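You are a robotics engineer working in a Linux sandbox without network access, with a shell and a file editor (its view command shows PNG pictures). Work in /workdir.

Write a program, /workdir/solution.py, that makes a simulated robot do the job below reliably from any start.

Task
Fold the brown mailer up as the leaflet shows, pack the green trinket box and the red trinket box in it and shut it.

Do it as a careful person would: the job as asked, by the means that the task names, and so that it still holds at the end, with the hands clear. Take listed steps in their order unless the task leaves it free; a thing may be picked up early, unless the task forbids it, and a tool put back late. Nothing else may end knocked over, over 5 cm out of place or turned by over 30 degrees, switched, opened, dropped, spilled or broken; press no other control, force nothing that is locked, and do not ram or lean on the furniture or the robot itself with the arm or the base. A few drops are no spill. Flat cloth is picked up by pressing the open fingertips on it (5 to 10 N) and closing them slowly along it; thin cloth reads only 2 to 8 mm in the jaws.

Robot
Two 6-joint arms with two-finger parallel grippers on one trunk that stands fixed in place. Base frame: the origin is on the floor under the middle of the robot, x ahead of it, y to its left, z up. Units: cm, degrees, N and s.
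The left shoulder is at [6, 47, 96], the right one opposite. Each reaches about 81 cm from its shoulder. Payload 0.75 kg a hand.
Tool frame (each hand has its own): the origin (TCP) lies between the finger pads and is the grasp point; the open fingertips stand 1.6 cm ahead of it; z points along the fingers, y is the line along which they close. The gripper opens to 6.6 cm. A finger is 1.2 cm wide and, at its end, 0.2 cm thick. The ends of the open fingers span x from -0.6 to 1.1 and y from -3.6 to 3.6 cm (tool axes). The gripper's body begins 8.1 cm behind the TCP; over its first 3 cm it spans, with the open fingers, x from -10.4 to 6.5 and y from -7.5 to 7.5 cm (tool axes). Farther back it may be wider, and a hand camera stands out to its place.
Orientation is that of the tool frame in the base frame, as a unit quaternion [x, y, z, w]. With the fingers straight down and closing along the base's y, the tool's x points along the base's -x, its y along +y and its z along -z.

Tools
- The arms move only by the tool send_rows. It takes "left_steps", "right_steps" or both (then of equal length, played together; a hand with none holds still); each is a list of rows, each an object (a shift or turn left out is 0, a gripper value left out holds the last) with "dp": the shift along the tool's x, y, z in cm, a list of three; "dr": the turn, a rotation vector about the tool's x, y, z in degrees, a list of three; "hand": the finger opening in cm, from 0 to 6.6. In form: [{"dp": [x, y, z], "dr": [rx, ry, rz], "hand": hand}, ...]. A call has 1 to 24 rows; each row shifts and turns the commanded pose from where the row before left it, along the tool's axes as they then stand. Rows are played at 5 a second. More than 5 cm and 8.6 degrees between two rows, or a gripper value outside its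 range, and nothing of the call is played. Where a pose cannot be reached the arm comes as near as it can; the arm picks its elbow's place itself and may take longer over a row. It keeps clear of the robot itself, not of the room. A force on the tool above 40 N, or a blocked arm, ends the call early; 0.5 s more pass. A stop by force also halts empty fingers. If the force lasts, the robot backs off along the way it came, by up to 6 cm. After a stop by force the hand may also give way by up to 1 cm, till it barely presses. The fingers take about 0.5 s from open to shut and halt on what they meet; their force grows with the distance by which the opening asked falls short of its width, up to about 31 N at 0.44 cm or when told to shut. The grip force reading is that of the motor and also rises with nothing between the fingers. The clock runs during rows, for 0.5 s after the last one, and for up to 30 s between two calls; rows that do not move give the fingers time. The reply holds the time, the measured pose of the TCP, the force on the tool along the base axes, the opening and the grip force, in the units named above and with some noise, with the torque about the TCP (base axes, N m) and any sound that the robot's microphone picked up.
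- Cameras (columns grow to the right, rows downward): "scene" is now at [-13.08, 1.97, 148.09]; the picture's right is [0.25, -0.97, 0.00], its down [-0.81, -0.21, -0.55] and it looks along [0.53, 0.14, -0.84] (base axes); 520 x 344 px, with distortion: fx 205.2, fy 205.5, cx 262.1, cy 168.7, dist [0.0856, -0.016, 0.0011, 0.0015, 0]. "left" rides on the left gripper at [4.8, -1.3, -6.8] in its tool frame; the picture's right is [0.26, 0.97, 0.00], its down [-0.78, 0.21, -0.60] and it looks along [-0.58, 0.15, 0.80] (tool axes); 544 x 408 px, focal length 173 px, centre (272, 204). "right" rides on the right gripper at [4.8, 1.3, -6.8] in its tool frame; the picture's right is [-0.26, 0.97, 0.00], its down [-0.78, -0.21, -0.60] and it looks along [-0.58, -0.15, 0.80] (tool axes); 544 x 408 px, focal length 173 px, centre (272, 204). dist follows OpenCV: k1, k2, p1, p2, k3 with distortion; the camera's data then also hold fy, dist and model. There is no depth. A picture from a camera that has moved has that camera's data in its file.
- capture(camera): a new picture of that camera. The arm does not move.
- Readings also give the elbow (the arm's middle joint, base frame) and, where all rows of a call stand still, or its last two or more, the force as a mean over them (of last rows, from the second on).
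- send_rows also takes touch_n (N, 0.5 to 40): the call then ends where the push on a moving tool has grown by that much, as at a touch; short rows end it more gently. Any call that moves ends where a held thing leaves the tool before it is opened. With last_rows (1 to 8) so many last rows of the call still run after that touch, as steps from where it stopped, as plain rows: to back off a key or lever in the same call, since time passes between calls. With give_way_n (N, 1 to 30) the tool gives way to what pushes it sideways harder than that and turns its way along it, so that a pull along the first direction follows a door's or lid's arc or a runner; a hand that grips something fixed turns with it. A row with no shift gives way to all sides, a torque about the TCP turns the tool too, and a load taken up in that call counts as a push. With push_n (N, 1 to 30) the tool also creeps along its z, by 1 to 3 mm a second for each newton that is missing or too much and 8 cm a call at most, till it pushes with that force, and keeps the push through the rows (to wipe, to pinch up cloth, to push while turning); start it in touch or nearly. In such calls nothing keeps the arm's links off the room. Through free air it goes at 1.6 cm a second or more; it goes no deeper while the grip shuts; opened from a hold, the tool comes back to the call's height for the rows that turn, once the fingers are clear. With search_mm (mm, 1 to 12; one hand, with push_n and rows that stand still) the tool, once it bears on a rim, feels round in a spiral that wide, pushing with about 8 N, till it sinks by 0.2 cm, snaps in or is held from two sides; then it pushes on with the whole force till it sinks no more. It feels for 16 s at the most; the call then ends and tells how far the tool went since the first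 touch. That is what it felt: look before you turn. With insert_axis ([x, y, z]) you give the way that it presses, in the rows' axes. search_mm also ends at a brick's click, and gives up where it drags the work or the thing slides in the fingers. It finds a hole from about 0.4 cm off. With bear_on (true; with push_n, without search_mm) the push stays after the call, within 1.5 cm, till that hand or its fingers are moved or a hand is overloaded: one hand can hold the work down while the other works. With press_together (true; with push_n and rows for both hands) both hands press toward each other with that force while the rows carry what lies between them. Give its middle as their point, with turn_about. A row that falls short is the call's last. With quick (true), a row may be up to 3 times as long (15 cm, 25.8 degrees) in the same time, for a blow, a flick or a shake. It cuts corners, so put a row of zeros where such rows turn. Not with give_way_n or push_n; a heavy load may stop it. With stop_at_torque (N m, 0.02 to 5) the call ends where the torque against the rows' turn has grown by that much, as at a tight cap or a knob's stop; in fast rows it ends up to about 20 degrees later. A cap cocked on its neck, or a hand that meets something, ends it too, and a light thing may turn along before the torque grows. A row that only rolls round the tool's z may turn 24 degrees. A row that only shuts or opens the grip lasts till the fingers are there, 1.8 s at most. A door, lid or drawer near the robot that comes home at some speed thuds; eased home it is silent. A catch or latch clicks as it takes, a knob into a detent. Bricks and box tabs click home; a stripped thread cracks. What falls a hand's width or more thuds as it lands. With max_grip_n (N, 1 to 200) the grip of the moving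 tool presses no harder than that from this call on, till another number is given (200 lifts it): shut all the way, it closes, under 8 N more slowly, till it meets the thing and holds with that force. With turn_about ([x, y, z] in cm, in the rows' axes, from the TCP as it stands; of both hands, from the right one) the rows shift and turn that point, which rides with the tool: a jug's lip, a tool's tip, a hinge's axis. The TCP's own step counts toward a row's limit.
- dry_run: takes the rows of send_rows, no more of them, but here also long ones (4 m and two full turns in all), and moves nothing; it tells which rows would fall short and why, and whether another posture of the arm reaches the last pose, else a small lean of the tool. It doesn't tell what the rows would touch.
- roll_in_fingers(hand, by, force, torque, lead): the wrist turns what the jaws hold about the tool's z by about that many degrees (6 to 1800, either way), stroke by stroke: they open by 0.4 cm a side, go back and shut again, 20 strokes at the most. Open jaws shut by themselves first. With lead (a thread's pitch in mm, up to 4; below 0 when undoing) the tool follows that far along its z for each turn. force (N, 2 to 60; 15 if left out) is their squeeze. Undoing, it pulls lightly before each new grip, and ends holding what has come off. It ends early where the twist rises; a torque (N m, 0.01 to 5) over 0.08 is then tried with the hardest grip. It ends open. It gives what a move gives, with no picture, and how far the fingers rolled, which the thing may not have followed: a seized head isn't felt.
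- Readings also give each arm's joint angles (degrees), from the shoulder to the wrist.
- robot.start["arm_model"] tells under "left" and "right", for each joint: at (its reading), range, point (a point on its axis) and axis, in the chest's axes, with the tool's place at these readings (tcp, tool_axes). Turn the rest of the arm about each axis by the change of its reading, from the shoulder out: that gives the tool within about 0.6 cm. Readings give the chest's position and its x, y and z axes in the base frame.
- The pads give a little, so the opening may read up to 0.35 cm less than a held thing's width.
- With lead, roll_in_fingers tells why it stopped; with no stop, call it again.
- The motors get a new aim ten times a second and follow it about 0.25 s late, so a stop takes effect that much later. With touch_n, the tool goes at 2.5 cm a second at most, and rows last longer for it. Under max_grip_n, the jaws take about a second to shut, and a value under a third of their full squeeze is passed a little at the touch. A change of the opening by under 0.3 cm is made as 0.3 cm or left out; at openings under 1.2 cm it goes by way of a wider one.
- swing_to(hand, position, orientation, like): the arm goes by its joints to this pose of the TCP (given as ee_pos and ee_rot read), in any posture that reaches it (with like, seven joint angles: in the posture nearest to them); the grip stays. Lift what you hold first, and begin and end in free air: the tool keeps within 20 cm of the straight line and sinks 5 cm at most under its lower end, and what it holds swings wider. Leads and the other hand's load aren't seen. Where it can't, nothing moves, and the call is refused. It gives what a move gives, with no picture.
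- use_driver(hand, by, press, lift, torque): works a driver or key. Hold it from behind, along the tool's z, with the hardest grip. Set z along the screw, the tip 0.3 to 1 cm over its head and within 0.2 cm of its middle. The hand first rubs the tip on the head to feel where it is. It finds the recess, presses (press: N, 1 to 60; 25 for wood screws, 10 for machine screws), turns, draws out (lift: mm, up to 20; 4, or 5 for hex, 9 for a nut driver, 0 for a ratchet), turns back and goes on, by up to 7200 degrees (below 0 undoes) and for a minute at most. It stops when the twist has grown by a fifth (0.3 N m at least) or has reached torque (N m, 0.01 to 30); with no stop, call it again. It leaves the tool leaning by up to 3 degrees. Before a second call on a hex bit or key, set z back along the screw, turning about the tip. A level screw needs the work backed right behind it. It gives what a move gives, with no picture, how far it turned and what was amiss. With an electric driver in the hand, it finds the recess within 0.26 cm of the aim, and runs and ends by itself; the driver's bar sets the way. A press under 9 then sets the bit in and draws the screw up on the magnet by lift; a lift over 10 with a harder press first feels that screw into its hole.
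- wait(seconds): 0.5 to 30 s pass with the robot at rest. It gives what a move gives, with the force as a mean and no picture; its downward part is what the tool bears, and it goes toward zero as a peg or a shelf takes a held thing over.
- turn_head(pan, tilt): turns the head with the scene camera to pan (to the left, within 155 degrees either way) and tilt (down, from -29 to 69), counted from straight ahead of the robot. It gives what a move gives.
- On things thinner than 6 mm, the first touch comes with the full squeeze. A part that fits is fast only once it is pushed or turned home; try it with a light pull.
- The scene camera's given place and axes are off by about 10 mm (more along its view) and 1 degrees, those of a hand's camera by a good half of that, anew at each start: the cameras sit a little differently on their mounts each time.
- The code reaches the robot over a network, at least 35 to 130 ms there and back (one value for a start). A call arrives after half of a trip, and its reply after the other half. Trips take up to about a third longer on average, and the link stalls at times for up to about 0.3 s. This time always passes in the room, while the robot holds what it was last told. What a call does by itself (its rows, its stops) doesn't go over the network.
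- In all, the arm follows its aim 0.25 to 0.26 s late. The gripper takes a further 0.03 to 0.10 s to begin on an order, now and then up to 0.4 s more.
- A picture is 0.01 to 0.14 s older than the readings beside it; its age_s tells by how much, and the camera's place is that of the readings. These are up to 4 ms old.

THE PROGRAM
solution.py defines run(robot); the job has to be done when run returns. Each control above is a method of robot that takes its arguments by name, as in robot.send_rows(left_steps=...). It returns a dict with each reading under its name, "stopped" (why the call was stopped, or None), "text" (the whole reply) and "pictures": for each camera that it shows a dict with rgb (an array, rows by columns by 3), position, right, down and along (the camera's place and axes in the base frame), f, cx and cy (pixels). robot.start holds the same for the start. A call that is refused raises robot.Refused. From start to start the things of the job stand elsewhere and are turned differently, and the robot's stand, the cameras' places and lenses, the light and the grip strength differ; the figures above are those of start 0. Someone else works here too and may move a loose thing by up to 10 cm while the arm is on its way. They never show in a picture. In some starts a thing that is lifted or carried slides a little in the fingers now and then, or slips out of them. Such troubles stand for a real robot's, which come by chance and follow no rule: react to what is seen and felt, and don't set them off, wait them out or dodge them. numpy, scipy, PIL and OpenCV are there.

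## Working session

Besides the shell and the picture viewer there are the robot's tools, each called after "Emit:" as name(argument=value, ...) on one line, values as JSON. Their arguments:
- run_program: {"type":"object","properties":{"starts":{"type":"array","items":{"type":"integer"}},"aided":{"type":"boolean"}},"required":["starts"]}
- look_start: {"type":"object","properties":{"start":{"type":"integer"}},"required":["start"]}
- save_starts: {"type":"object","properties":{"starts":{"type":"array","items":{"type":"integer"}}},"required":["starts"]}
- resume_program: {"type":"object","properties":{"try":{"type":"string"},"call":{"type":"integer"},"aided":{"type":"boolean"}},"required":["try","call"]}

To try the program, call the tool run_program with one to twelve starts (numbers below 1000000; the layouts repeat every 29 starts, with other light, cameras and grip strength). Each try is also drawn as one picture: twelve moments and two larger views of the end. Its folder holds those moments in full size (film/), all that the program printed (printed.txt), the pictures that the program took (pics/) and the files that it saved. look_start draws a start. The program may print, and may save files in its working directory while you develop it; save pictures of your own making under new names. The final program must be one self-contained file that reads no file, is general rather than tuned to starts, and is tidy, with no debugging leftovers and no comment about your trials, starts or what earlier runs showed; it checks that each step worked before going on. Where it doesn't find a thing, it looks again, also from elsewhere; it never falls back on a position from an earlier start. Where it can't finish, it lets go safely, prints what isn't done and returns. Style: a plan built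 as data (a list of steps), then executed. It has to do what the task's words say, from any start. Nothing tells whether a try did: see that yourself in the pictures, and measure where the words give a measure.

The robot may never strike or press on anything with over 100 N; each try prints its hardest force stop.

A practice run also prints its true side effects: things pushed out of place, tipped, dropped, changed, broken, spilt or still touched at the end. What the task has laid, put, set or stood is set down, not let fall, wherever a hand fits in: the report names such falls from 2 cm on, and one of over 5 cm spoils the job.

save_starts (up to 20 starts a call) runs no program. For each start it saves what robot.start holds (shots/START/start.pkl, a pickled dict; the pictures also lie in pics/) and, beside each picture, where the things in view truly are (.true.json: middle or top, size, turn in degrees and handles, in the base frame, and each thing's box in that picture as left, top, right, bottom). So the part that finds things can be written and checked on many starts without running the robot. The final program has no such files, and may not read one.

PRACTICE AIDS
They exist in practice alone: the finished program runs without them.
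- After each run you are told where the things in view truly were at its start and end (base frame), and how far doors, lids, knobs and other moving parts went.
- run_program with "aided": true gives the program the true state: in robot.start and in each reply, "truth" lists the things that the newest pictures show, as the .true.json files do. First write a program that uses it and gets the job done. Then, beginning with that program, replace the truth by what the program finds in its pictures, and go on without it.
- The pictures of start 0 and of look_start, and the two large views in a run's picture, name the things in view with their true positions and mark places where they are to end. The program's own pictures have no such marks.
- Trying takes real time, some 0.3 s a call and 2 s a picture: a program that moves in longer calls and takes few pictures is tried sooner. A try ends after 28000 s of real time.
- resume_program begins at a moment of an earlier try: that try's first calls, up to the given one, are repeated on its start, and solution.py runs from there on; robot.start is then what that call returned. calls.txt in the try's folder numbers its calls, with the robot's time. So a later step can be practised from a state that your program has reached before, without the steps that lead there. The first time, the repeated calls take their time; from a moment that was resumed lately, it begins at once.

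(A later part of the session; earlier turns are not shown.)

```bash
cd /workdir/dev; for f in scene fold nip push wall; do echo "#### $f"; cat $f.py; done
```

```text
#### scene

def head_view(pic):
    """A picture of the scene camera, placed as the robot gives it."""
    v = View(pic, pic['position'], np.column_stack([pic['right'], pic['down'], pic['along']])); v.classify()
    v.info = np.diag(1 / np.repeat([1.2, 1.2], 3) ** 2)
    return v
def from_above(v, image, centre, yaw, half, cell=0.5, height=TABLE_Z):
    """The image laid out on a level plane, and the place of each of its cells."""
    u = np.arange(-half, half + 0.01, cell); X = np.r_[centre[:2], height] + np.dstack([*np.meshgrid(u, u), 0 * np.add.outer(u, u)]) @ Rz(yaw).T
    uv = v.project(X); seen = v.inside(uv, 0) & ((X - v.eye) @ v.axes[:, 2] > 1)
    return sample(image.astype(np.float32), uv) * (seen[..., None] if image.ndim == 3 else seen), X
def draw(polygons, shape):
    mask = np.zeros(shape, np.uint8)
    for P in polygons: cv2.fillPoly(mask, [np.round(np.clip(P, -4000, 4000) * 8).astype(np.int32)], 1, shift=3)
    return mask
def corners(m):
    """The outline of each panel."""
    R, t = m.frames()[:2]; return [np.c_[PANELS[n][3], np.zeros(len(PANELS[n][3]))] @ R[k].T + t[k] for k, n in enumerate(NAMES)]
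def search(v, images, centre, reach, size, cell, yaws, rate):
    """The place near centre, on its level, and the yaw at which a pattern fits best: (score, place, yaw).

    rate(yaw, shadow, mean) gives the score at every place. shadow(polygons) is the mask that the camera casts from
    them on that level; mean(k, mask) is the mean of image k under it."""
    n = round(size / cell); maps = [from_above(v, im, centre, 0, (round(reach / cell) + n) * cell, cell, centre[2]) for im in images]; best = -np.inf, centre, 0
    cast_down = lambda P: (v.eye + (P - v.eye) * (centre[2] - v.eye[2]) / np.minimum(P[:, 2:] - v.eye[2], -1) - centre)[:, :2] / cell + n
    shadow = lambda polygons: draw([cast_down(P) for P in polygons], (2 * n + 1,) * 2)
    mean = lambda k, mask: cv2.matchTemplate(maps[k][0], (mask / max(mask.sum(), 1)).astype(np.float32), cv2.TM_CCORR)
    for yaw in yaws:
        score = rate(yaw, shadow, mean); i, j = np.unravel_index(score.argmax(), score.shape)
        if score[i, j] > best[0]: best = float(score[i, j]), maps[0][1][i + n, j + n], yaw
    return best
def around(mask, cells): return cv2.dilate(mask, cv2.getStructuringElement(cv2.MORPH_ELLIPSE, (2 * cells + 1,) * 2)) - mask
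def rectangle(centre, yaw, x, y, y0=0.0, z=0.0): return centre + np.array([[-x, y0 - y, z], [x, y0 - y, z], [x, y0 + y, z], [-x, y0 + y, z]]) @ Rz(yaw).T
def find_mailer(v, m, reach, turns):
    """The mailer, slid and turned so that it covers the card in the picture, and how well it does."""
    def rate(turn, shadow, mean):
        inside = shadow(corners(Mailer(m.pos, Rz(turn) @ m.R, m.ang))); return mean(0, inside) - mean(0, around(inside, 3))
    score, pos, turn = search(v, [v.kind[..., 0] - v.kind[..., 1]], m.pos, reach, 36, 0.5, turns, rate)
    return score, Mailer(pos, Rz(turn) @ m.R, m.ang)
def find_trinket(v, colour, near, reach):
    """A trinket box by its coloured lid with the white ribbon: (score, middle of its top, yaw)."""
    red, yellow = v.hue[..., 0], v.hue[..., 1]
    lid = ramp(red, 0.38, 0.56) * ramp(yellow, 0.42, 0.3) if colour == 'red' else ramp(red, -0.12, -0.25) * (0.4 + 0.6 * ramp(yellow, 0.09, 0.15))
    images = [lid * ramp(v.lum, 8, 14) * (1 - v.hidden), np.log(v.img.min(-1) + 8), v.kind[..., 0]]; found = 0, near, 0; x, y = TRINKET[:2]
    for cell, reach, turns in ((0.3, reach, range(0, 180, 9)), (0.1, 1.0, range(-8, 9, 2))):
        _, centre, first = found
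        def rate(yaw, shadow, mean):
            top, low = rectangle(centre, yaw, x, y), rectangle(centre, yaw, x, y, z=-1.1); stripe = lambda y0, width: shadow([rectangle(centre, yaw, x - 0.3, width, y0)])
            inside = shadow([top] + [np.array([top[k - 1], top[k], low[k], low[k - 1]]) for k in range(4)]); ribbon = stripe(0, 0.15)
            ridge = mean(1, ribbon) - np.maximum(mean(1, stripe(1.1, 0.2)), mean(1, stripe(-1.1, 0.2)))
            return mean(0, inside * (1 - stripe(0, 0.6))) - 0.8 * mean(0, around(inside, round(0.6 / cell))) + np.tanh(ridge / 0.4) * (1 - mean(2, ribbon) * (colour != 'red'))
        found = search(v, images, centre, reach, 7, cell, [first + t for t in turns], rate)
    return found
def find_board(v, m, near):
    """The pale board that the trinket boxes stand on: (score, middle of its top, yaw)."""
    mailer = draw([v.project(P) for P in corners(m)], v.lum.shape); evidence = (v.kind[..., 0] - v.kind[..., 2]) * (1 - mailer - around(mailer, 2)); centre = np.r_[near[:2], TABLE_Z + 0.6]
    def rate(yaw, shadow, mean):
        inside = shadow([rectangle(centre, yaw, *BOARD[:2])]); return mean(0, around(1 - inside, 3)) - mean(0, around(inside, 3))
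    return search(v, [evidence], centre, 16, 12, 0.4, range(0, 180, 4), rate)
def find_table_edge(v, near):
    """The table's edge on the robot's side: a point on it and the level normal that leads onto the table."""
    green, X = from_above(v, v.kind[..., 2] * ramp(v.lum, 20, 30), near, 0, 62); solid = cv2.morphologyEx((green > 0.5).astype(np.uint8), cv2.MORPH_OPEN, np.ones((3, 3), np.uint8))
    _, part, stats, _ = cv2.connectedComponentsWithStats(solid); top = X[(stats[part, cv2.CC_STAT_AREA] > 40) & (solid > 0)]
    def side(azimuth):
        normal = Rz(azimuth)[:, 0]; depth = top @ normal; return (depth < depth.min() + 1).sum(), top[depth.argmin()], normal
    return max(map(side, range(15, 80)), key=lambda s: s[0])[1:]
def find_leaflet(v, near):
    """The leaflet's slanting board as a box, from where its white foot meets the green table."""
    white = ramp(v.lum / v.bright, 0.85, 1.1) * ramp(v.hue[..., 0], -0.2, -0.1) * ramp(v.hue[..., 1], 0.2, 0.12); best = (0, None, None)
    for yaw in range(-85, -5, 2):
        (G, X), (W, _) = (from_above(v, im, near, yaw, 62) for im in (v.kind[..., 2], white))
        edge = np.roll(np.maximum(G, np.roll(G, 2, 0)), 1, 0) * np.roll(W, -1, 0)
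        score = cv2.blur(edge, (84, 1)); d = X - np.r_[near[:2], TABLE_Z]; score *= (np.linalg.norm(d, axis=2) < 48) & (d @ Rz(yaw)[:, 1] > 5)
        k = np.unravel_index(score.argmax(), score.shape)
        if score[k] > best[0]: best = score[k], X[k], yaw
    if best[0] < 0.25: return None
    x, back, _ = Rz(best[2]).T; up = back * sind(30) + UP * cosd(30); n = np.cross(x, up); log('leaflet', best)
    return best[1] + up * 16 - n * 8, np.column_stack([x, up, n]), np.array([23.0, 16, 8])
#### fold

TOP = TABLE_Z + THICK
def lowest(R, opening):
    """The fingers' lowest point, from between the fingertips."""
    P = finger_points(opening) @ R.T; return P[P[:, 2].argmin()]
def hold_options(a, m, cloud, spots):
    """The shut fingers bear on the floor, or on the top of a finished side wall."""
    def make(p, R, touch):
        p = p - lowest(R, 0)[2] * UP
        return [Mark(p + 2.5 * UP - 0.5 * R[:, 2], R, 0, m), Mark(p, R, 0, cloud, touch)]
    for cost, x, y in spots:
        on_wall = abs(x) > 7.5; p = m.at('floor', x, y, 5.55 if on_wall else THICK / 2); touch = [n for n in NAMES if n[0] == 'lr'[x > 0] and n[1] != 'w'] if on_wall else ('floor', 'B', 'table')
        for lean, R in [(lean, m.R @ R) for lean, R in attitudes((0, 14, 28), 180)] if on_wall else attitudes((0, 14, 28, 42), 45):
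            e = reach_cost(a, p, R)
            if e < 3: yield cost + (lean / (30 if on_wall else 45)) ** 2 + e, a, lambda p=p, R=R, touch=touch: make(p, R, touch), e
def wall_holds(a, m, cloud, spots):
    """The jaws take the front wall from above and press it down."""
    up = m.copy(F=max(m['F'], 87))
    def make(x, R): return [Mark(m.at('F', x, -9.0) - 4 * R[:, 2], R, 2.6, m), Mark(m.at('F', x, -9.0), R, 2.6, m, ('F',)), Mark(up.at('F', x, -9.0), R, 0.3, cloud, ('F',))]
    for cost, x in spots:
        for side in (0, 15, -15, 30, -30, 42, -42):
            for out in (0, 10):
                for flip in (1, -1): yield cost + (side / 40) ** 2 + out / 30, a, lambda x=x, R=m.R @ rot([out, 0, 0]) @ rot([0, side, 0]) @ frame(-UP, y=[0, flip, 0]): make(x, R)
def holds_for(m, floor=(), wall=()):
    def options(b, marks):
        cloud = joined([k.m for k in marks]); return list(hold_options(b, m, cloud, floor)) + list(wall_holds(b, m, cloud, wall))
    return options
def plan_pair(rig, world, options, holders, what='', count=4, first=0):
    """A stroke for one hand and a place where the other one holds the mailer down meanwhile."""
    best, holds, options = None, {}, list(options)
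    strokes = [x for arm in rig.arms for x in best_strokes(world, [o for o in options if o[1] is arm], count=count, limit=8)]
    for cost, a, marks, gap in sorted(strokes, key=lambda x: x[0]):
        if best and cost + 0.2 > best[0]: break
        if a not in holds: holds[a] = holders(rig.other(a), marks)
        hold = best_strokes(world, holds[a], sweep(a, [(a.solve(k.p, k.R), k.opening) for k in marks[first:]]), limit=best[0] - cost if best else 6)
        if hold: best = cost + hold[0][0], a, marks, hold[0][2], gap, hold[0][3]
    if best is None: raise Trouble('no room for both hands to ' + what)
    QUIET or log('plan', what, best[1].h, 'cost %.2f gaps %.2f %.2f' % (best[0], *best[4:]), 'z', best[2][1].R[:, 2] @ world.m.R, 'x', best[2][1].R[:, 0] @ world.m.R, 'hold', (best[3][-1].p - world.m.pos) @ world.m.R, best[3][-1].R[:, 2] @ world.m.R)
    return (*best[1:4], best[0])
def plan_beside(rig, w, a, options, what):
    """The stroke for one hand while the other one stays where it is."""
    b = rig.other(a); found = best_strokes(w, [o for o in options if o[1] is a], sweep(b, [(b.q, b.opening)]), least=-0.9, limit=14)
    if not found: raise Trouble('no room to ' + what)
    QUIET or log('replan', what, 'cost %.2f gap %.2f' % (found[0][0], found[0][3]), 'z', found[0][2][1].R[:, 2] @ w.m.R)
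    return found[0][2]
def go_to(rig, world, a, mark, tol=0.12):
    travel(rig, world, a, a.solve(mark.p, mark.R), mark.opening); rig.settle(a, tol)
def bear_down(rig, a, force):
    load = force
    for _ in range(3):
        rig.press(a, -load * UP)
        if abs(a.force[2] - force) < 3: break
        load = min(force + 10, load + 0.8 * (force - a.force[2]))
def hold_down(rig, world, a, marks, force):
    go_to(rig, world, a, marks[0], 0.2); p, R = marks[-1].p, marks[-1].R
    if len(marks) == 2:
        rig.move(a, [(p + 0.7 * UP, R)], speed=0.8); rig.move(a, [(p, R, None, -6 * UP)], speed=0.4); bear_down(rig, a, force)
    else:
        rig.move(a, [marks[1]], speed=1.2); rig.settle(a); rig.grip(a, 0, max_grip_n=200); rig.move(a, [(p, R, None, -6 * UP)], speed=0.4); bear_down(rig, a, force)
def let_go(rig, a, marks):
    if len(marks) == 2: rig.move(a, [(marks[1].p + 0.2 * UP, marks[1].R), marks[0]], speed=1.0)
    else:
        k = marks[2]; rig.move(a, [(k.p, k.R)], speed=0.8); rig.grip(a, marks[1].opening); rig.move(a, [(k.p - 4 * k.R[:, 2], k.R)], speed=1.2)

def straighten(rig, w):
    a, marks = choose(w, [o for a in rig.arms for o in wall_holds(a, w.m, cloud_of(w.m), [(0.1 * abs(x), x) for x in (-2.2, 2.2, -4.2, 4.2)])], 'straighten'); make_room(rig, w, a, marks)
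    hold_down(rig, w, a, marks, 10); let_go(rig, a, marks); look(rig, w, a)

def hook_axes(d, forward, side, flip):
    """Tool axes for a finger whose inner face pushes along d."""
    e = np.cross(UP, d); return rot(side * d) @ rot(-forward * e) @ frame(-UP, y=d * flip)
def hook_point(R, d, opening):
    """The lowest point on the inner edge of that finger's tip, from between the fingertips."""
    y = -np.sign(R[:, 1] @ d) * opening / 2; P = np.array([[x, y, 0.1] for x in (-0.5, 0.5)]) @ R.T
    return np.r_[P.mean(0)[:2], lowest(R, opening)[2]]
WORLD = []; QUIET = []
#### nip

def toe(R, d, opening):
    """The lowest point of the fingertip that is farther along d, from between the fingertips."""
    y = np.sign(R[:, 1] @ d); P = np.array([[x, y * (opening / 2 + t), 0.1] for x in (-0.55, 0.55) for t in (0, 0.2)]) @ R.T
    return np.r_[P[::2].mean(0)[:2], P[:, 2].min()]
def tilt_of(R, d): return math.degrees(math.atan2(-R[2, 1], R[:, 1] @ d) if R[:, 1] @ d > 0 else math.atan2(R[2, 1], -R[:, 1] @ d))
def on_toe(f, d, R, opening, force=0.0, moment=0.0, hand=None):
    off = toe(R, d, opening); return f - off, R, hand, wrench(-force * UP, off, moment * np.cross(UP, d))
def rock(rig, a, d, tilt, force, moment, keep=None):
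    """Tilt the hand about its front fingertip, which stays pressed down. Ends early if the jaws shut to under keep."""
    e = np.cross(UP, d)
    for _ in range(6):
        p, R = a.pose(); left = tilt - tilt_of(R, d)
        if abs(left) < 1.5: break
        step = np.clip(left, -19, 19); n = math.ceil(abs(step) / 4.8); f = p + toe(R, d, a.opening); a.goal = a.q.copy()
        rig.move(a, [on_toe(f, d, rot(e * step * (i + 1) / n) @ R, a.opening, force, moment) for i in range(n)])
        trace(rig, a, 'rock %.1f' % tilt_of(a.pose()[1], d))
        if keep is not None and a.opening < keep: return False
    return True
def stand(rig, a, f, d, R, opening, force):
    """Set both fingertips down, the front one at f, and share the force between them."""
    e = np.cross(UP, d); p = f - toe(R, d, opening); turn = -0.4
    rig.move(a, [(p + 0.7 * UP, R)], speed=0.8); rig.settle(a)
    for _ in range(5):
        rig.move(a, [(p - 0.1 * UP, rot(turn * e) @ R, None, -force * UP)], speed=0.3); lever = -(a.moment @ e) / force
        trace(rig, a, 'stand %.1f lever %.1f' % (tilt_of(a.pose()[1], d), lever))
        if -0.8 < lever < 2.2: break
        turn += np.clip(0.09 * (0.8 - lever), -0.5, 0.5)
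def steepest(opening): return min(55, 45 + 2 * opening)
def jaws(rig, a, d, opening, force, moment, step=0.5, **options):
    """Open or shut the jaws while the front fingertip stays pressed down where it is."""
    p, R = a.pose(); f = p + toe(R, d, a.opening); a.goal = a.q.copy(); n = math.ceil(abs(opening - a.opening) / step + 0.01)
    eased = lambda o: rot(np.cross(UP, d) * min(0, steepest(o) - tilt_of(R, d))) @ R
    rig.move(a, [on_toe(f, d, eased(o), o, force, moment, o) for o in np.linspace(a.opening, opening, n + 1)[1:]], **options); trace(rig, a, 'jaws', True)

FLAPS = {'F': ((0, 1), 5.65, 5.32, (-2.6, 2.6, -4.5, 4.5)), 'be': ((1, 0), 8.0, 5.35, (7.9,)), 'i': ((1, 0), 14.3, 5.27, (0.0, -0.8, 0.8))}
def nip_options(rig, m, name, behind, ends):
    """Strokes that take a flap by its edge, with the other fingertip behind its crease, and tilt it up."""
    _, crease, reach, spots = FLAPS[name if name == 'F' else name[1:]]; sx = -1 if name[0] == 'l' else 1; rest = m[name]
    d = m.R[:, 1] if name == 'F' else -sx * m.R[:, 0]; e = np.cross(UP, d); opening = min(6.55, reach * cosd(rest) + behind + 0.5 + 0.008 * rest)
    touch = (name, PANELS[name][0], 'floor', name[0] + 'o', 'table')
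    def make(f, R):
        at = lambda tilt, o, s, lift=0.0, touch=touch: Mark(f - toe(rot(tilt * e) @ R, d, o) + lift * UP, rot(tilt * e) @ R, o, s, touch)
        marks = [at(0, opening, m, 2.2 + reach * sind(rest), ()), at(0, opening, m), at(28, opening - 0.5, m.copy(**{name: rest + 28})), at(52, opening - 0.5, m.copy(**{name: rest + 52}))]
< truncated lines 202-221 >
... marks = choose(w, nip_options(rig, m, name, behind, [(2.5, 125), (1.0, 150)] if over else []), 'nip ' + name); make_room(rig, w, a, marks)
    d = m.R[:, 1] if name == 'F' else m.R[:, 0] * (1 if name[0] == 'l' else -1); e = np.cross(UP, d); k = marks[1]; R, o = k.R, k.opening; f = k.p + toe(R, d, o); flat = m[name] < 12
    M = CREASE[name[-1]] * 25; go_to(rig, w, a, marks[0])
    if flat: R = rot(-2.5 * e) @ R; stand(rig, a, f, d, R, o, 18)
    else:
        rig.move(a, [on_toe(f + 0.7 * UP, d, R, o)], speed=1.2); rig.settle(a); rig.move(a, [on_toe(f - 0.1 * UP, d, R, o, 18)], speed=0.3); trace(rig, a, 'land')
    for _ in range(2):
        p, R = a.pose(); f = p + toe(R, d, a.opening); a.goal = a.q.copy(); o = a.opening - 0.6
        load = wrench(-20 * UP, 0.8 * d) if flat else on_toe(f, d, R, o, 20, 0)[3]
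        rig.play({a: [(a.solve(*on_toe(f, d, R, a.opening + (o - a.opening) * t)[:2]), 0, load) for t in (0.3, 0.65, 1)]}, max_grip_n=20 if flat else 14); trace(rig, a, 'shut')
        if rig.last[a.h + '_grip_force'] > 11: break
    held = rock(rig, a, d, 55, 18, 0.8 * M, a.opening - 0.6); trace(rig, a, 'top', True)
    if over:
        for o in (4.5, 3.2, 2.0, 1.0, 0.0):
            if o < a.opening: jaws(rig, a, d, o, 24, M, max_grip_n=200)
        trace(rig, a, 'over', True); jaws(rig, a, d, 3.0, 18, 0.5 * M, 0.7)
    jaws(rig, a, d, 6.6, 12, 0, 0.7); p, R = a.pose(); a.goal = a.q.copy()
    rig.move(a, [(p + 0.1 * UP, R), (p - 2.5 * R[:, 2], R), (p - 3 * R[:, 2] + 4 * UP, R)], speed=1.5); look(rig, w, a)
#### push

CREASE = {'F': 16.1, 'B': 16.1, 'L': 14.4, 'T': 13.4, 'e': 4.8, 'o': 11.3, 't': 10.7, 'i': 10.7, 'w': 10.1}
def set_by(angle): return max(0.0, 0.58 * (angle - 13))
def moment(name, angle, rest):
    """What it takes (N cm) to bend a crease to that angle from where it rests."""
    peak = 15 + max(rest, 0) / 0.58
    return CREASE[name[-1]] * (1.4 + 0.002 * angle) * min(1.0, max(0.0, angle - rest) / (peak - rest))
def bearing(s, panel, x, y, R, opening=0.0, finger=0):
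    """Where the hand is when a finger bears on the panel's outer face at (x, y), and the way it pushes."""
    A, t = (v[IDX[panel]] for v in s.frames()[:2]); p = A @ [x, y, 0] + t - R[:, 1] * finger * opening / 2
    P = finger_points(round(opening, 1)); P = (p + P[P[:, 1] * finger >= 0] @ R.T - t) @ A
    u = np.clip((P[:, :2] + [21, 13]) * 20, 0, 839).astype(int); on = LABELS[u[:, 1], u[:, 0]] == IDX[panel]
    return p - A[:, 2] * (P[on, 2].max(initial=0) + THICK / 2), A[:, 2]
def braced(b, load): return [(b.goal, None, np.r_[-0.6 * load[:2], b.load[2]])]
def brace(rig, b, load): rig.play({b: braced(b, load)})
def between(a, marks):
    """Steps through the marks, with the jaws moving a little at a time."""
    steps = []
    for k in marks:
        p, R, opening, load = steps[-1] if steps else (*a.pose(a.goal), a.opening, wrench(a.load)); turn = rv(k.R @ R.T)
        n = 0 if k.opening is None else math.ceil(abs(k.opening - opening) / 0.6 - 0.3)
        steps += [(p + (k.p - p) * t, rot(turn * t) @ R, opening + (k.opening - opening) * t, load + (wrench(k.load) - load) * t) for t in np.arange(1, n) / max(n, 1)]
        steps.append((k.p, k.R, k.opening, wrench(k.load)))
    return steps
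def stretched(rows, n): return [rows[((i + 1) * len(rows) - 1) // n] for i in range(n)]
def follow(rig, a, marks, each=1, speed=0.8, most=10.0, extra=None, holder=None, beside=None, **options):
    """Go through the marks; where the hand lags, it pushes harder, by up to most newtons. The holder leans against the push."""
    extra = np.zeros(3) if extra is None else extra; a.planted = False
    for i in range(0, len(marks), each):
        part = marks[i:i + each]; plans = {a: rig.rows(a, between(a, [Mark(k.p, k.R, k.opening, k.m, load=wrench(k.load) + wrench(extra)) for k in part]), speed)}
        if beside: plans[holder] = stretched(rig.rows(holder, beside[i:i + each], speed / 3), len(plans[a]))
        elif holder: plans[holder] = [braced(holder, load)[0] for _, _, load in plans[a]]
        rig.play(plans, **options); trace(rig, a, 'follow x[%s]' % fmt(extra @ WORLD[0].m.R, 0), True)
        J = jacobian(a.h, a.q)[:3] * 180 / math.pi; soft = J @ (J.T / np.degrees(STIFF)[:, None]) / 100
        extra = extra + 0.6 * np.linalg.solve(soft + 0.05 * np.eye(3), part[-1].p - a.pose()[0]); extra *= min(1, most / (np.linalg.norm(extra) + 1e-9))
    return extra
def withdraw(rig, a, *shifts, opening=None):
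    p, R = a.pose(); a.goal = a.q.copy(); rig.move(a, [(p, R, opening)] + [(p + s, R) for s in shifts], speed=1.5)

def carry(rig, w, pos, yaw):
    """Slide the mailer to another place by its front wall."""
    m = w.m; turn = yaw - m.yaw; shapes = [Mailer(m.pos + (np.r_[pos, m.pos[2]] - m.pos) * t, Rz(turn * t) @ m.R, m.ang) for t in np.linspace(0, 1, 5)]
    def make(x, side, flip):
        A = lambda s: s.frames()[0][IDX['F']]; R = lambda s: A(s) @ rot([0, 0, side]) @ frame([0, 1, 0], y=[0, 0, flip]); at = lambda s: s.at('F', x, -9.0)
        return [Mark(at(m) - 4.5 * R(m)[:, 2], R(m), 3.0, m)] + [Mark(at(s), R(s), 3.0, s, ('F',)) for s in shapes]
    a, marks = choose(w, [(abs(x) / 10 + (side / 30) ** 2, a, lambda x=x, side=side, flip=flip: make(x, side, flip))
                          for a in rig.arms for x in (-2.4, 2.4, -5, 5) for side in (0, 20, -20, 35, -35) for flip in (1, -1)], 'carry'); make_room(rig, w, a, marks)
    go_to(rig, w, a, marks[0]); rig.move(a, [marks[1]], speed=1.2); rig.settle(a); rig.grip(a, 0, max_grip_n=200); trace(rig, a, 'grip')
    rig.move(a, [(k.p + 0.15 * UP, k.R) for k in marks[2:]], speed=1.2, turn=3); rig.move(a, [(marks[-1].p, marks[-1].R)]); rig.settle(a); rig.grip(a, 3.0)
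    rig.move(a, [(marks[-1].p - 5 * marks[-1].R[:, 2], marks[-1].R)], speed=1.5); look(rig, w, a)

def ear_options(rig, m, ear, top):
    """The shut fingers take an ear round by its outer face."""
    sx = -1 if ear[0] == 'l' else 1; sy = -1 if ear[1] == 'f' else 1; rest = m[ear]; angles = np.linspace(rest, top, math.ceil((top - rest) / 18) + 1)
    wall = lambda t: {'F': 86} if sy < 0 else {'B': m['B'] + (min(m['B'], 18) - m['B']) * ramp(t, 100, 175)}
    shapes = [m.copy(**{ear: t}, **wall(t)) for t in angles]; normals = [s.frames()[0][IDX[ear]][:, 2] for s in shapes]; spot = (sx * 11.7, -8.1) if sy < 0 else (sx * 11.9, 9.2)
    def make(R):
        marks = []
        for t, s in zip(angles, shapes):
            p, push = bearing(s, ear, *spot, R); marks.append(Mark(p, R, 0, s, (ear, PANELS[ear][0]) if t > 150 else (ear,), push * moment(ear, t, rest) / 3.7))
        start = marks[0].p - 0.7 * normals[0]
        return [Mark(start - 4 * R[:, 2], R, 0, m), Mark(start, R, 0, m)] + marks
    for lean, R in attitudes((0, 14, 28, 42, 54, 64), 30):
        away = max(-R[:, 2] @ n for n in normals)
        for a in rig.arms if away < 0.45 else ():
            e = max(reach_cost(a, s.at(ear, *spot), R) for s in (shapes[0], shapes[-1]))
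            if e < 3: yield (lean / 70) ** 2 + 3 * max(0, away) ** 2 + e, a, lambda R=R: make(R), e
def plan_ear(rig, w, ear, top=174):
    m = w.m; sx = -1 if ear[0] == 'l' else 1
    return plan_pair(rig, w, ear_options(rig, m, ear, top), holds_for(m, [(0.08 * abs(x - 1), -sx * x, y) for x in (-1, 2, 5) for y in (-2, 1)] * (ear[1] == 'b'), [(0.1 * x, -sx * x) for x in (2.2, 4.2, 6)] * (ear[1] == 'f')), 'fold ' + ear)
def fold_ear(rig, w, ear, top=174):
    a, marks, hold, _ = plan_ear(rig, w, ear, top); b = rig.other(a); make_room(rig, w, b, hold); hold_down(rig, w, b, hold, 22)
    trace(rig, b, 'hold'); go_to(rig, w, a, marks[0]); rig.move(a, [marks[1]], speed=1.5); follow(rig, a, marks[2:], most=5, holder=b)
    back = [k for k in marks[-2:1:-1] if k.m[ear] > set_by(top) - 25]
    follow(rig, a, [Mark(k.p, k.R, 0, k.m, (), k.load * ramp(-i, 1 - len(back), 1)) for i, k in enumerate(back)], each=9, speed=1.5, holder=b)
    withdraw(rig, a, -5 * marks[0].R[:, 2]); let_go(rig, b, hold); look(rig, w, a)
#### wall

def curled(m, side, outer, rolled):
    top = min(max(m[side + 't'], 0.5 * rolled if rolled < 28 else 0.8 * rolled - 8), 95)
    return m.copy(**{side + 'o': outer, side + 't': top, side + 'i': rolled - top}, **{side + e: max(m[side + e], outer) for e in ('fe', 'be')})
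def side_force(m, s, side, point):
    """The force at a point of the inner wall that holds the side flap in the shape s."""
    _, _, axes, pivots = s.frames(); names = [side + n for n in 'oti']; arms = np.array([np.cross(axes[IDX[n]], point - pivots[IDX[n]]) for n in names])
    need = np.array([moment(n, s[n], m[n]) for n in names]); return np.linalg.solve(arms.T @ arms + 1.0 * np.eye(3), arms.T @ need)
def back_options(a, m, ear):
    """The jaws take a back ear as a handle, swing the back wall up by it and press the ear down on the floor."""
    sx = -1 if ear[0] == 'l' else 1; rest = m['B']; angles = np.linspace(rest, 92, math.ceil((92 - rest) / 13) + 1); touch = (ear, 'floor', ear[0] + 'o', 'table')
    def make(first, last, flip):
        marks = []
        for t in angles:
            s = m.copy(B=t, **{ear: 82}); p = s.at(ear, sx * 11.2, 7.5); _, y, z = (p - s.at('B', 0, 5.65)) @ m.R; need = moment('B', t, rest)
            lean = last + (first - last) * (92 - t) / 92; R = m.R @ rot([lean, 0, 0]) @ frame(-UP, y=[flip, 0, 0])
            push = np.clip((need + 18 * y) / z, 0, 8); down = 18 if push else 24 if t > 91 else need / -y
            marks.append(Mark(p, R, 0.3, s, touch, m.R @ [0, -push, -down], t < 91))
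        k = marks[0]; at = m.at(ear, sx * 11.2, 7.5)
        return [Mark(at - 3.5 * k.R[:, 2], k.R, 3.5, m, alone=True), Mark(at, k.R, 3.5, m, touch, alone=True)] + marks
    for first in (-30, -15):
        for last in (5, 12, 20, 28, 35):
            for flip in (1, -1): yield ((last - 20) / 30) ** 2 + 0.01 * (first + 30), a, lambda x=(first, last, flip): make(*x)
def take_back(rig, w, a, marks):
    go_to(rig, w, a, marks[0]); rig.move(a, [marks[1]], speed=1.2); rig.settle(a); rig.grip(a, 0, max_grip_n=200); trace(rig, a, 'grip', True)
    for k in marks[2:]: k.opening = None
    follow(rig, a, marks[2:], most=6); bear_down(rig, a, 24)
def leave_back(rig, w, a, marks):
    back = [k for k in marks[2:] if k.m['B'] > 42][::-1]; rig.move(a, [(k.p, k.R, None, k.load * ramp(k.m['B'], 45, 100)) for k in back[1:]], speed=1.2)
    withdraw(rig, a, opening=3.0); rig.grip(a, 3.0); withdraw(rig, a, -4 * a.pose()[1][:, 2])
def raise_back(rig, w):
    a, marks = choose(w, [o for a in rig.arms for ear in ('lbe', 'rbe') for o in back_options(a, w.m, ear)], 'raise B'); make_room(rig, w, a, marks)
    take_back(rig, w, a, marks); leave_back(rig, w, a, marks); look(rig, w, a)

def roll_options(rig, m, side):
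    """One fingertip rolls the inner wall over the ears while the other finger backs the outer wall."""
    sx = -1 if side == 'l' else 1; d = -sx * m.R[:, 0]; inner = side + 'i'; touch = (side + 'o', side + 't', inner, side + 'fe', side + 'be'); o0, u0 = m[side + 'o'], m[side + 't'] + m[inner]
    def make(out, forward, y, flip):
        marks = []
        for outer, rolled, lean in ((o0, u0, out), (0.6 * o0 + 28, 0.6 * u0 + 22, out), (72, 55, out), (84, 68, out), (92, 80, out), (92, 90, out), (92, 102, out), (92, 116, 0.75 * out), (91, 134, 9), (90, 150, 5), (90, 180, 4)):
            s = curled(m, side, outer, max(rolled, u0)); R = m.R @ rot([0, sx * lean, 0]) @ rot([forward, 0, 0]) @ frame(-UP, y=[flip, 0, 0]); finger = np.sign(R[:, 1] @ d)
            p = bearing(s, inner, sx * 17.9, y, R, 0.0, finger)[0]; back = s.at(side + 'o', sx * 12.5, 0, -THICK / 2)
            o = min(6.5, (p - back) @ d / cosd(lean)); o = o if rolled > 75 and p[2] - o * sind(lean) < TABLE_Z + 4.95 else 5.5; off = R[:, 1] * finger * o / 2
            marks.append(Mark(p - off, R, max(o, 1.2), s, touch, wrench(side_force(m, s, side, p) * ramp(rolled, 180, 135) + 3 * d * (o != 5.5) * ramp(rolled, 180, 135), off)))
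        k = marks[0]; away = m.frames()[0][IDX[inner]][:, 2] * [1, 1, 0] + 0.3 * d
        return [Mark(k.p - away - 3.5 * k.R[:, 2], k.R, k.opening, m), Mark(k.p - away, k.R, k.opening, m)] + marks
    for a in rig.arms:
        for out in (19, 24):
            for forward in (0, 7, 12, 18, 24, 32):
                for y in (0.0, 0.8, -1.5):
                    for flip in (1, -1): yield (forward / 28) ** 2 + 0.1 * abs(y) + (24 - out) / 15, a, lambda x=(out, forward, y, flip): make(*x)
def plan_roll(rig, w, side):
    m = w.m; far = 'l' if side == 'r' else 'r'; sx = -1 if side == 'l' else 1
    if m[far + 'i'] > 80: return plan_pair(rig, w, roll_options(rig, m, side), holds_for(m, [(0.1 * abs(y), -sx * 7.9, y) for y in (0, -2)]), 'roll ' + side)
    up = m.copy(B=92, **{far + 'be': 90})
    return plan_pair(rig, w, roll_options(rig, up, side), lambda b, marks: list(back_options(b, m, far + 'be')), 'roll ' + side)
def squeeze_home(rig, a, mark, axis):
    """The jaws squeeze the double wall while the hand rocks, so that the tabs creep over the floor into their slots."""
    rig.press(a, 0 * UP, 0, max_grip_n=200); trace(rig, a, 'squeeze', True); p = np.r_[mark.p[:2], a.pose()[0][2]]
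    for swing in (8, 8, 12):
        for lean in (swing, -3):
            rig.move(a, [(p, rot(lean * axis) @ mark.R, None, -3 * UP)], turn=2.5); trace(rig, a, 'rock %d' % lean, True)
        if a.opening < 1.05: break
def roll_side(rig, w, side):
    a, marks, hold, _ = plan_roll(rig, w, side); b = rig.other(a); by_ear = len(hold) > 3; make_room(rig, w, b, hold); sx = -1 if side == 'l' else 1
    if by_ear:
        take_back(rig, w, b, hold); home = b.pose(); turn = rot(-9 * w.m.R[:, 0]); rig.move(b, [(home[0] + (turn - np.eye(3)) @ w.m.R @ [0, -3.2, 1.5], turn @ home[1], None, -7 * UP)], speed=0.3)
    else: hold_down(rig, w, b, hold, 18)
    truth_update(rig, w); marks = plan_beside(rig, w, a, roll_options(rig, w.m.copy(B=max(w.m['B'], 87)), side), 'roll')
    trace(rig, b, 'hold'); go_to(rig, w, a, marks[0]); rig.move(a, [marks[1]], speed=1.5); checkpoint(rig, w.m, 'held')
    extra = follow(rig, a, marks[2:6], each=1, most=3, holder=b, max_grip_n=200)
    follow(rig, a, marks[6:-1], each=1, most=5, extra=extra, holder=b); squeeze_home(rig, a, marks[-1], sx * w.m.R[:, 1])
    withdraw(rig, a, opening=3.2); rig.grip(a, 3.2); trace(rig, a, 'open', True); withdraw(rig, a, -6.5 * a.pose()[1][:, 2])
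    if by_ear: withdraw(rig, b, opening=2.5); rig.grip(b, 2.5); withdraw(rig, b, -6 * b.pose()[1][:, 2])
    else: let_go(rig, b, hold)
    look(rig, w, a)
def seat(rig, w, side):
    """The shut fingers press the top of a rolled wall down till its tabs click."""
    m = w.m; sx = -1 if side == 'l' else 1
    a, marks = choose(w, [o for a in rig.arms for o in hold_options(a, m, cloud_of(m), [(0, sx * 7.8, 0)])], 'seat'); make_room(rig, w, a, marks)
    hold_down(rig, w, a, marks, 18); trace(rig, a, 'seat', True); let_go(rig, a, marks); look(rig, w, a)
```

```bash
cd /workdir/dev; sed -n 88,99p vision.py; echo "#### arm"; sed -n 1,128p arm.py
```

```text
                X = rim_points(frames, ix); u = v.project(X); r = ((u - target) * normal).sum(1)
                G = np.stack([((v.project(X + 0.01 * e) - u) * normal).sum(1) * 100 for e in np.eye(3)], 1)
                hinge = (np.cross(X[:, None] - frames[3][None, 1:], G[:, None]) * frames[2][None, 1:]).sum(-1) * LINEAGE[RIM_OWNER[ix], 1:]
                J = np.c_[G, np.cross(X - m.pos, G) * deg, hinge * deg, -G, -np.cross(X - v.eye, G) * deg]
                scale = max(0.8, reach / 3.5); W = w / (1 + (r / scale) ** 2) ** 2 / (1.2 * scale ** 0.5) ** 2
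                both = np.r_[own, cam]; H[np.ix_(both, both)] += J.T @ (J * W[:, None]); g[both] += J.T @ (W * r)
                v.hits = np.bincount(RIM_OWNER[ix], w * (abs(r) < 1.2), n); v.support = float(v.hits.sum())
            d = -np.linalg.solve(H, g)
            m.pos += d[:3]; m.R = rot(d[3:6]) @ m.R; m.ang[1:] += d[6:5 + n]
            for v, e in zip(views, d[5 + n:].reshape(-1, 6)):
                v.eye = v.eye + e[:3]; v.axes = rot(e[3:]) @ v.axes
    return m, np.linalg.inv(H)
#### arm

TIP = np.array([0.38, 0, 1.51])
STIFF = np.radians([75, 275, 235, 52, 190, 25])
class Trouble(Exception):
    pass
def jacobian(h, q, point=None):
    p, R, ax, pt = chain(h, q); p = p + R @ TIP if point is None else point
    return np.vstack([np.cross(ax, p - pt).T * math.pi / 180, ax.T])

def wrench(force=None, at=(0, 0, 0), moment=0.0):
    """Force and moment about the point between the fingertips, for a force that acts that far from it."""
    force = np.zeros(3) if force is None else np.asarray(force, float)
    return force if len(force) == 6 else np.r_[force, np.cross(at, force) + moment]

class Arm:
    """One arm. Its poses are true poses of the point between the fingertips."""
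    def __init__(s, h):
        s.h = h; s.shift = np.array([-0.04, 0.025, 0.0]) * 0; s.zero = np.zeros(6); s.base = np.zeros(3); s.tip = TIP.copy(); s.cam_p = CAM_P[h]; s.cam_R = CAM_R[h]
        s.band = np.array([0.28, 0.7, 0.26, 0.2, 0.18, 0.28]); s.planted = False; s.held = None; s.sag = np.zeros(6); s.side = np.zeros(6); s.load = np.zeros(3)
    def read(s, rep):
        s.raw = np.array(rep[s.h + '_ee_pos'], float), Rot.from_quat(rep[s.h + '_ee_rot']).as_matrix()
        j = joints(rep, s.h); p, R = chain(s.h, j)[:2]; J = jacobian(s.h, j, p)[:3]
        s.q = j + J.T @ np.linalg.solve(J @ J.T + 0.05 * np.eye(3), s.raw[0] - p - s.shift); s.raw = s.raw[0], chain(s.h, s.q)[1]
        s.opening = rep[s.h + '_opening']; s.force = np.array(rep[s.h + '_ft_force'], float); s.moment = 100 * np.array(rep[s.h + '_moment'], float)
    def pose(s, q=None):
        p, R = chain(s.h, (s.q if q is None else q) + s.zero)[:2]; return p + R @ s.tip + s.base, R
    def solve(s, p, R):
        q = ik(s.h, np.asarray(p) - R @ s.tip - s.base, R); return None if q is None else q - s.zero
    def camera(s, q=None):
        p, R = s.pose(q); return p + R @ (s.cam_p - TIP), R @ s.cam_R
    def give(s, q, load):
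        return jacobian(s.h, q).T @ (load * np.repeat([180 / math.pi, 1], 3)) / 100 / STIFF
    def aims(s, path, loads):
        """Joint commands that make up for sag and friction and press with the given loads."""
        out, side, last = [], s.side.copy(), s.q
        for q, load in zip(path, loads):
            side = np.clip(side + (q - last) / 0.08, -1, 1) * (not s.planted); last, s.load = q, wrench(load)
            out.append(q + s.give(q, s.load) + s.sag + s.band * side)
        s.side, s.goal = side, last
        return out

class Rig:
    """The robot, seen as two calibrated arms."""
    def __init__(s, robot):
        s.robot = robot; s.left, s.right = s.arms = Arm('left'), Arm('right'); s.take(robot.start)
        for a in s.arms: s.sync(a)
    def other(s, a): return s.arms[a is s.left]
    def take(s, rep, tag=''):
        if 'left_ee_pos' in rep:
            s.last = rep
            for a in s.arms: a.read(rep)
        record(s, rep, tag)
        return rep
    def sync(s, a):
        a.cmd, a.goal, a.side, a.load = a.raw, a.q.copy(), np.zeros(6), np.zeros(3)
    def swing(s, a, q):
        p, R = chain(a.h, q)[:2]
        s.take(s.robot.swing_to(hand=a.h, position=p.tolist(), orientation=Rot.from_matrix(R).as_quat().tolist(), like=[q[0], q[1], 0, *q[2:]]))
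        s.sync(a); a.cmd, a.goal = (p, R), np.array(q, float)
    def play(s, plans, **options):
        """plans: {arm: [(joints, opening or None, load)]}, one entry for each row."""
        n = max(len(p) for p in plans.values())
        plans = {a: p + [(p[-1][0], None, p[-1][2])] * (n - len(p)) for a, p in plans.items()}
        aims = {a: [chain(a.h, q)[:2] for q in a.aims([r[0] for r in p], [r[2] for r in p])] for a, p in plans.items()}
        script = []
        for i in range(n):
            gaps = {a: (aims[a][i][0] - a.cmd[0], rv(aims[a][i][1] @ a.cmd[1].T)) for a in plans}
            parts = math.ceil(max(max(np.linalg.norm(d) / 4.9, np.linalg.norm(w) / 8.4, 0.1) for d, w in gaps.values()))
            for _ in range(parts):
                script.append({})
                for a, (d, w) in gaps.items():
                    pos, R = a.cmd; a.cmd = pos + d / parts, rot(w / parts) @ R
                    script[-1][a] = row = {'dp': (R.T @ d / parts).tolist(), 'dr': (R.T @ w / parts).tolist()}
                    if plans[a][i][1] is not None: row['hand'] = float(np.clip(plans[a][i][1], 0, 6.6))
            for a in plans: a.cmd = aims[a][i]
        for i in range(0, len(script), 24):
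            steps = {a.h + '_steps': [row[a] for row in script[i:i + 24]] for a in plans}
            rep = s.take(s.robot.send_rows(**steps, **options))
            short = [a for a in plans if any(k.startswith(a.h + ' hand out of reach') for k in rep)]
            if rep['stopped'] or short:
                log('STOP', rep['stopped'], [v for k, v in rep.items() if 'out of reach' in k])
                for a in s.arms if rep['stopped'] else short: s.sync(a)
                return False
        return True
    def rows(s, a, marks, speed=3.5, turn=6.0, straight=True):
        """Rows through the marks (position, axes[, opening[, load]]), straight or by the joints."""
        out, q0, load0 = [], a.goal, wrench(a.load)
        for mark in marks:
            p, R, opening, load = (*mark, None, None)[:4]; load = wrench(load)
            q1 = a.solve(p, R); p0, R0 = a.pose(q0); w = rv(R @ R0.T)
            if q1 is None: raise Trouble('a pose is out of reach')
            if straight:
                n = max(1, math.ceil(max(np.linalg.norm(p - p0) / speed, np.linalg.norm(w) / turn, np.linalg.norm((load - load0)[:3]) / 4) - 1e-6))
                path = [a.solve(p0 + (p - p0) * t, rot(w * t) @ R0) for t in np.arange(1, n + 1) / n]
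                if any(q is None for q in path): raise Trouble('a path is out of reach')
            else:
                path = s.blend(a, q0, q1, speed, turn); n = len(path)
            out += [(q, opening if i == 0 else None, load0 + (load - load0) * (i + 1) / n) for i, q in enumerate(path)]
            q0, load0 = q1, load
        return out
    def blend(s, a, q0, q1, speed=3.5, turn=6.0):
        poses = [a.pose(q0 + (q1 - q0) * t) for t in np.linspace(0, 1, 9)]
        n = max(1, math.ceil(8 * max(max(np.linalg.norm(u[0] - v[0]) / speed, np.linalg.norm(rv(u[1].T @ v[1])) / turn) for u, v in zip(poses, poses[1:]))))
        return [q0 + (q1 - q0) * (i + 1) / n for i in range(n)]
    def move(s, a, marks, speed=3.5, turn=6.0, straight=True, **options):
        a.planted = False
        return s.play({a: s.rows(a, marks, speed, turn, straight)}, **options)
    def settle(s, a, tol=0.1, tries=4):
        """In free air: bring the tool to its goal, and learn how the arm sags here."""
        for _ in range(tries):
            miss = a.goal - a.q; off = jacobian(a.h, a.q) @ miss
            if np.linalg.norm(off[:3]) < tol and np.linalg.norm(off[3:]) < 1.0: return
            a.sag = a.sag + 0.7 * miss; s.play({a: [(a.goal, None, np.zeros(3))]})
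    def press(s, a, load, opening=None, **options):
        """Bear with this load on what the fingers touch now."""
        a.goal, a.planted = a.q.copy(), True
        return s.play({a: s.rows(a, [(*a.pose(), opening, load)])}, **options)
    def grip(s, a, opening, **options):
        return s.play({a: [(a.goal, opening, a.load), (a.goal, None, a.load)]}, **options)
    def picture(s, name, tag=''):
        return s.take(s.robot.capture(camera=name), tag)['pictures'][name]
    def view(s, a, pic=None, sure=(0.12, 0.25), tag=''):
        v = View(pic or s.picture(a.h, tag), *a.camera()); v.info = np.diag(1 / np.repeat(sure, 3) ** 2); v.arm = a; v.q = a.q.copy()
        v.hidden = finger_mask(a, v, a.opening); v.classify()
        return v

def finger_pixels(h, mount, X, view):
    x = (X - CAM_P[h] - mount[:3]) @ (rot(mount[3:]) @ CAM_R[h]); return view.c + view.f * x[..., :2] / x[..., 2:]
```

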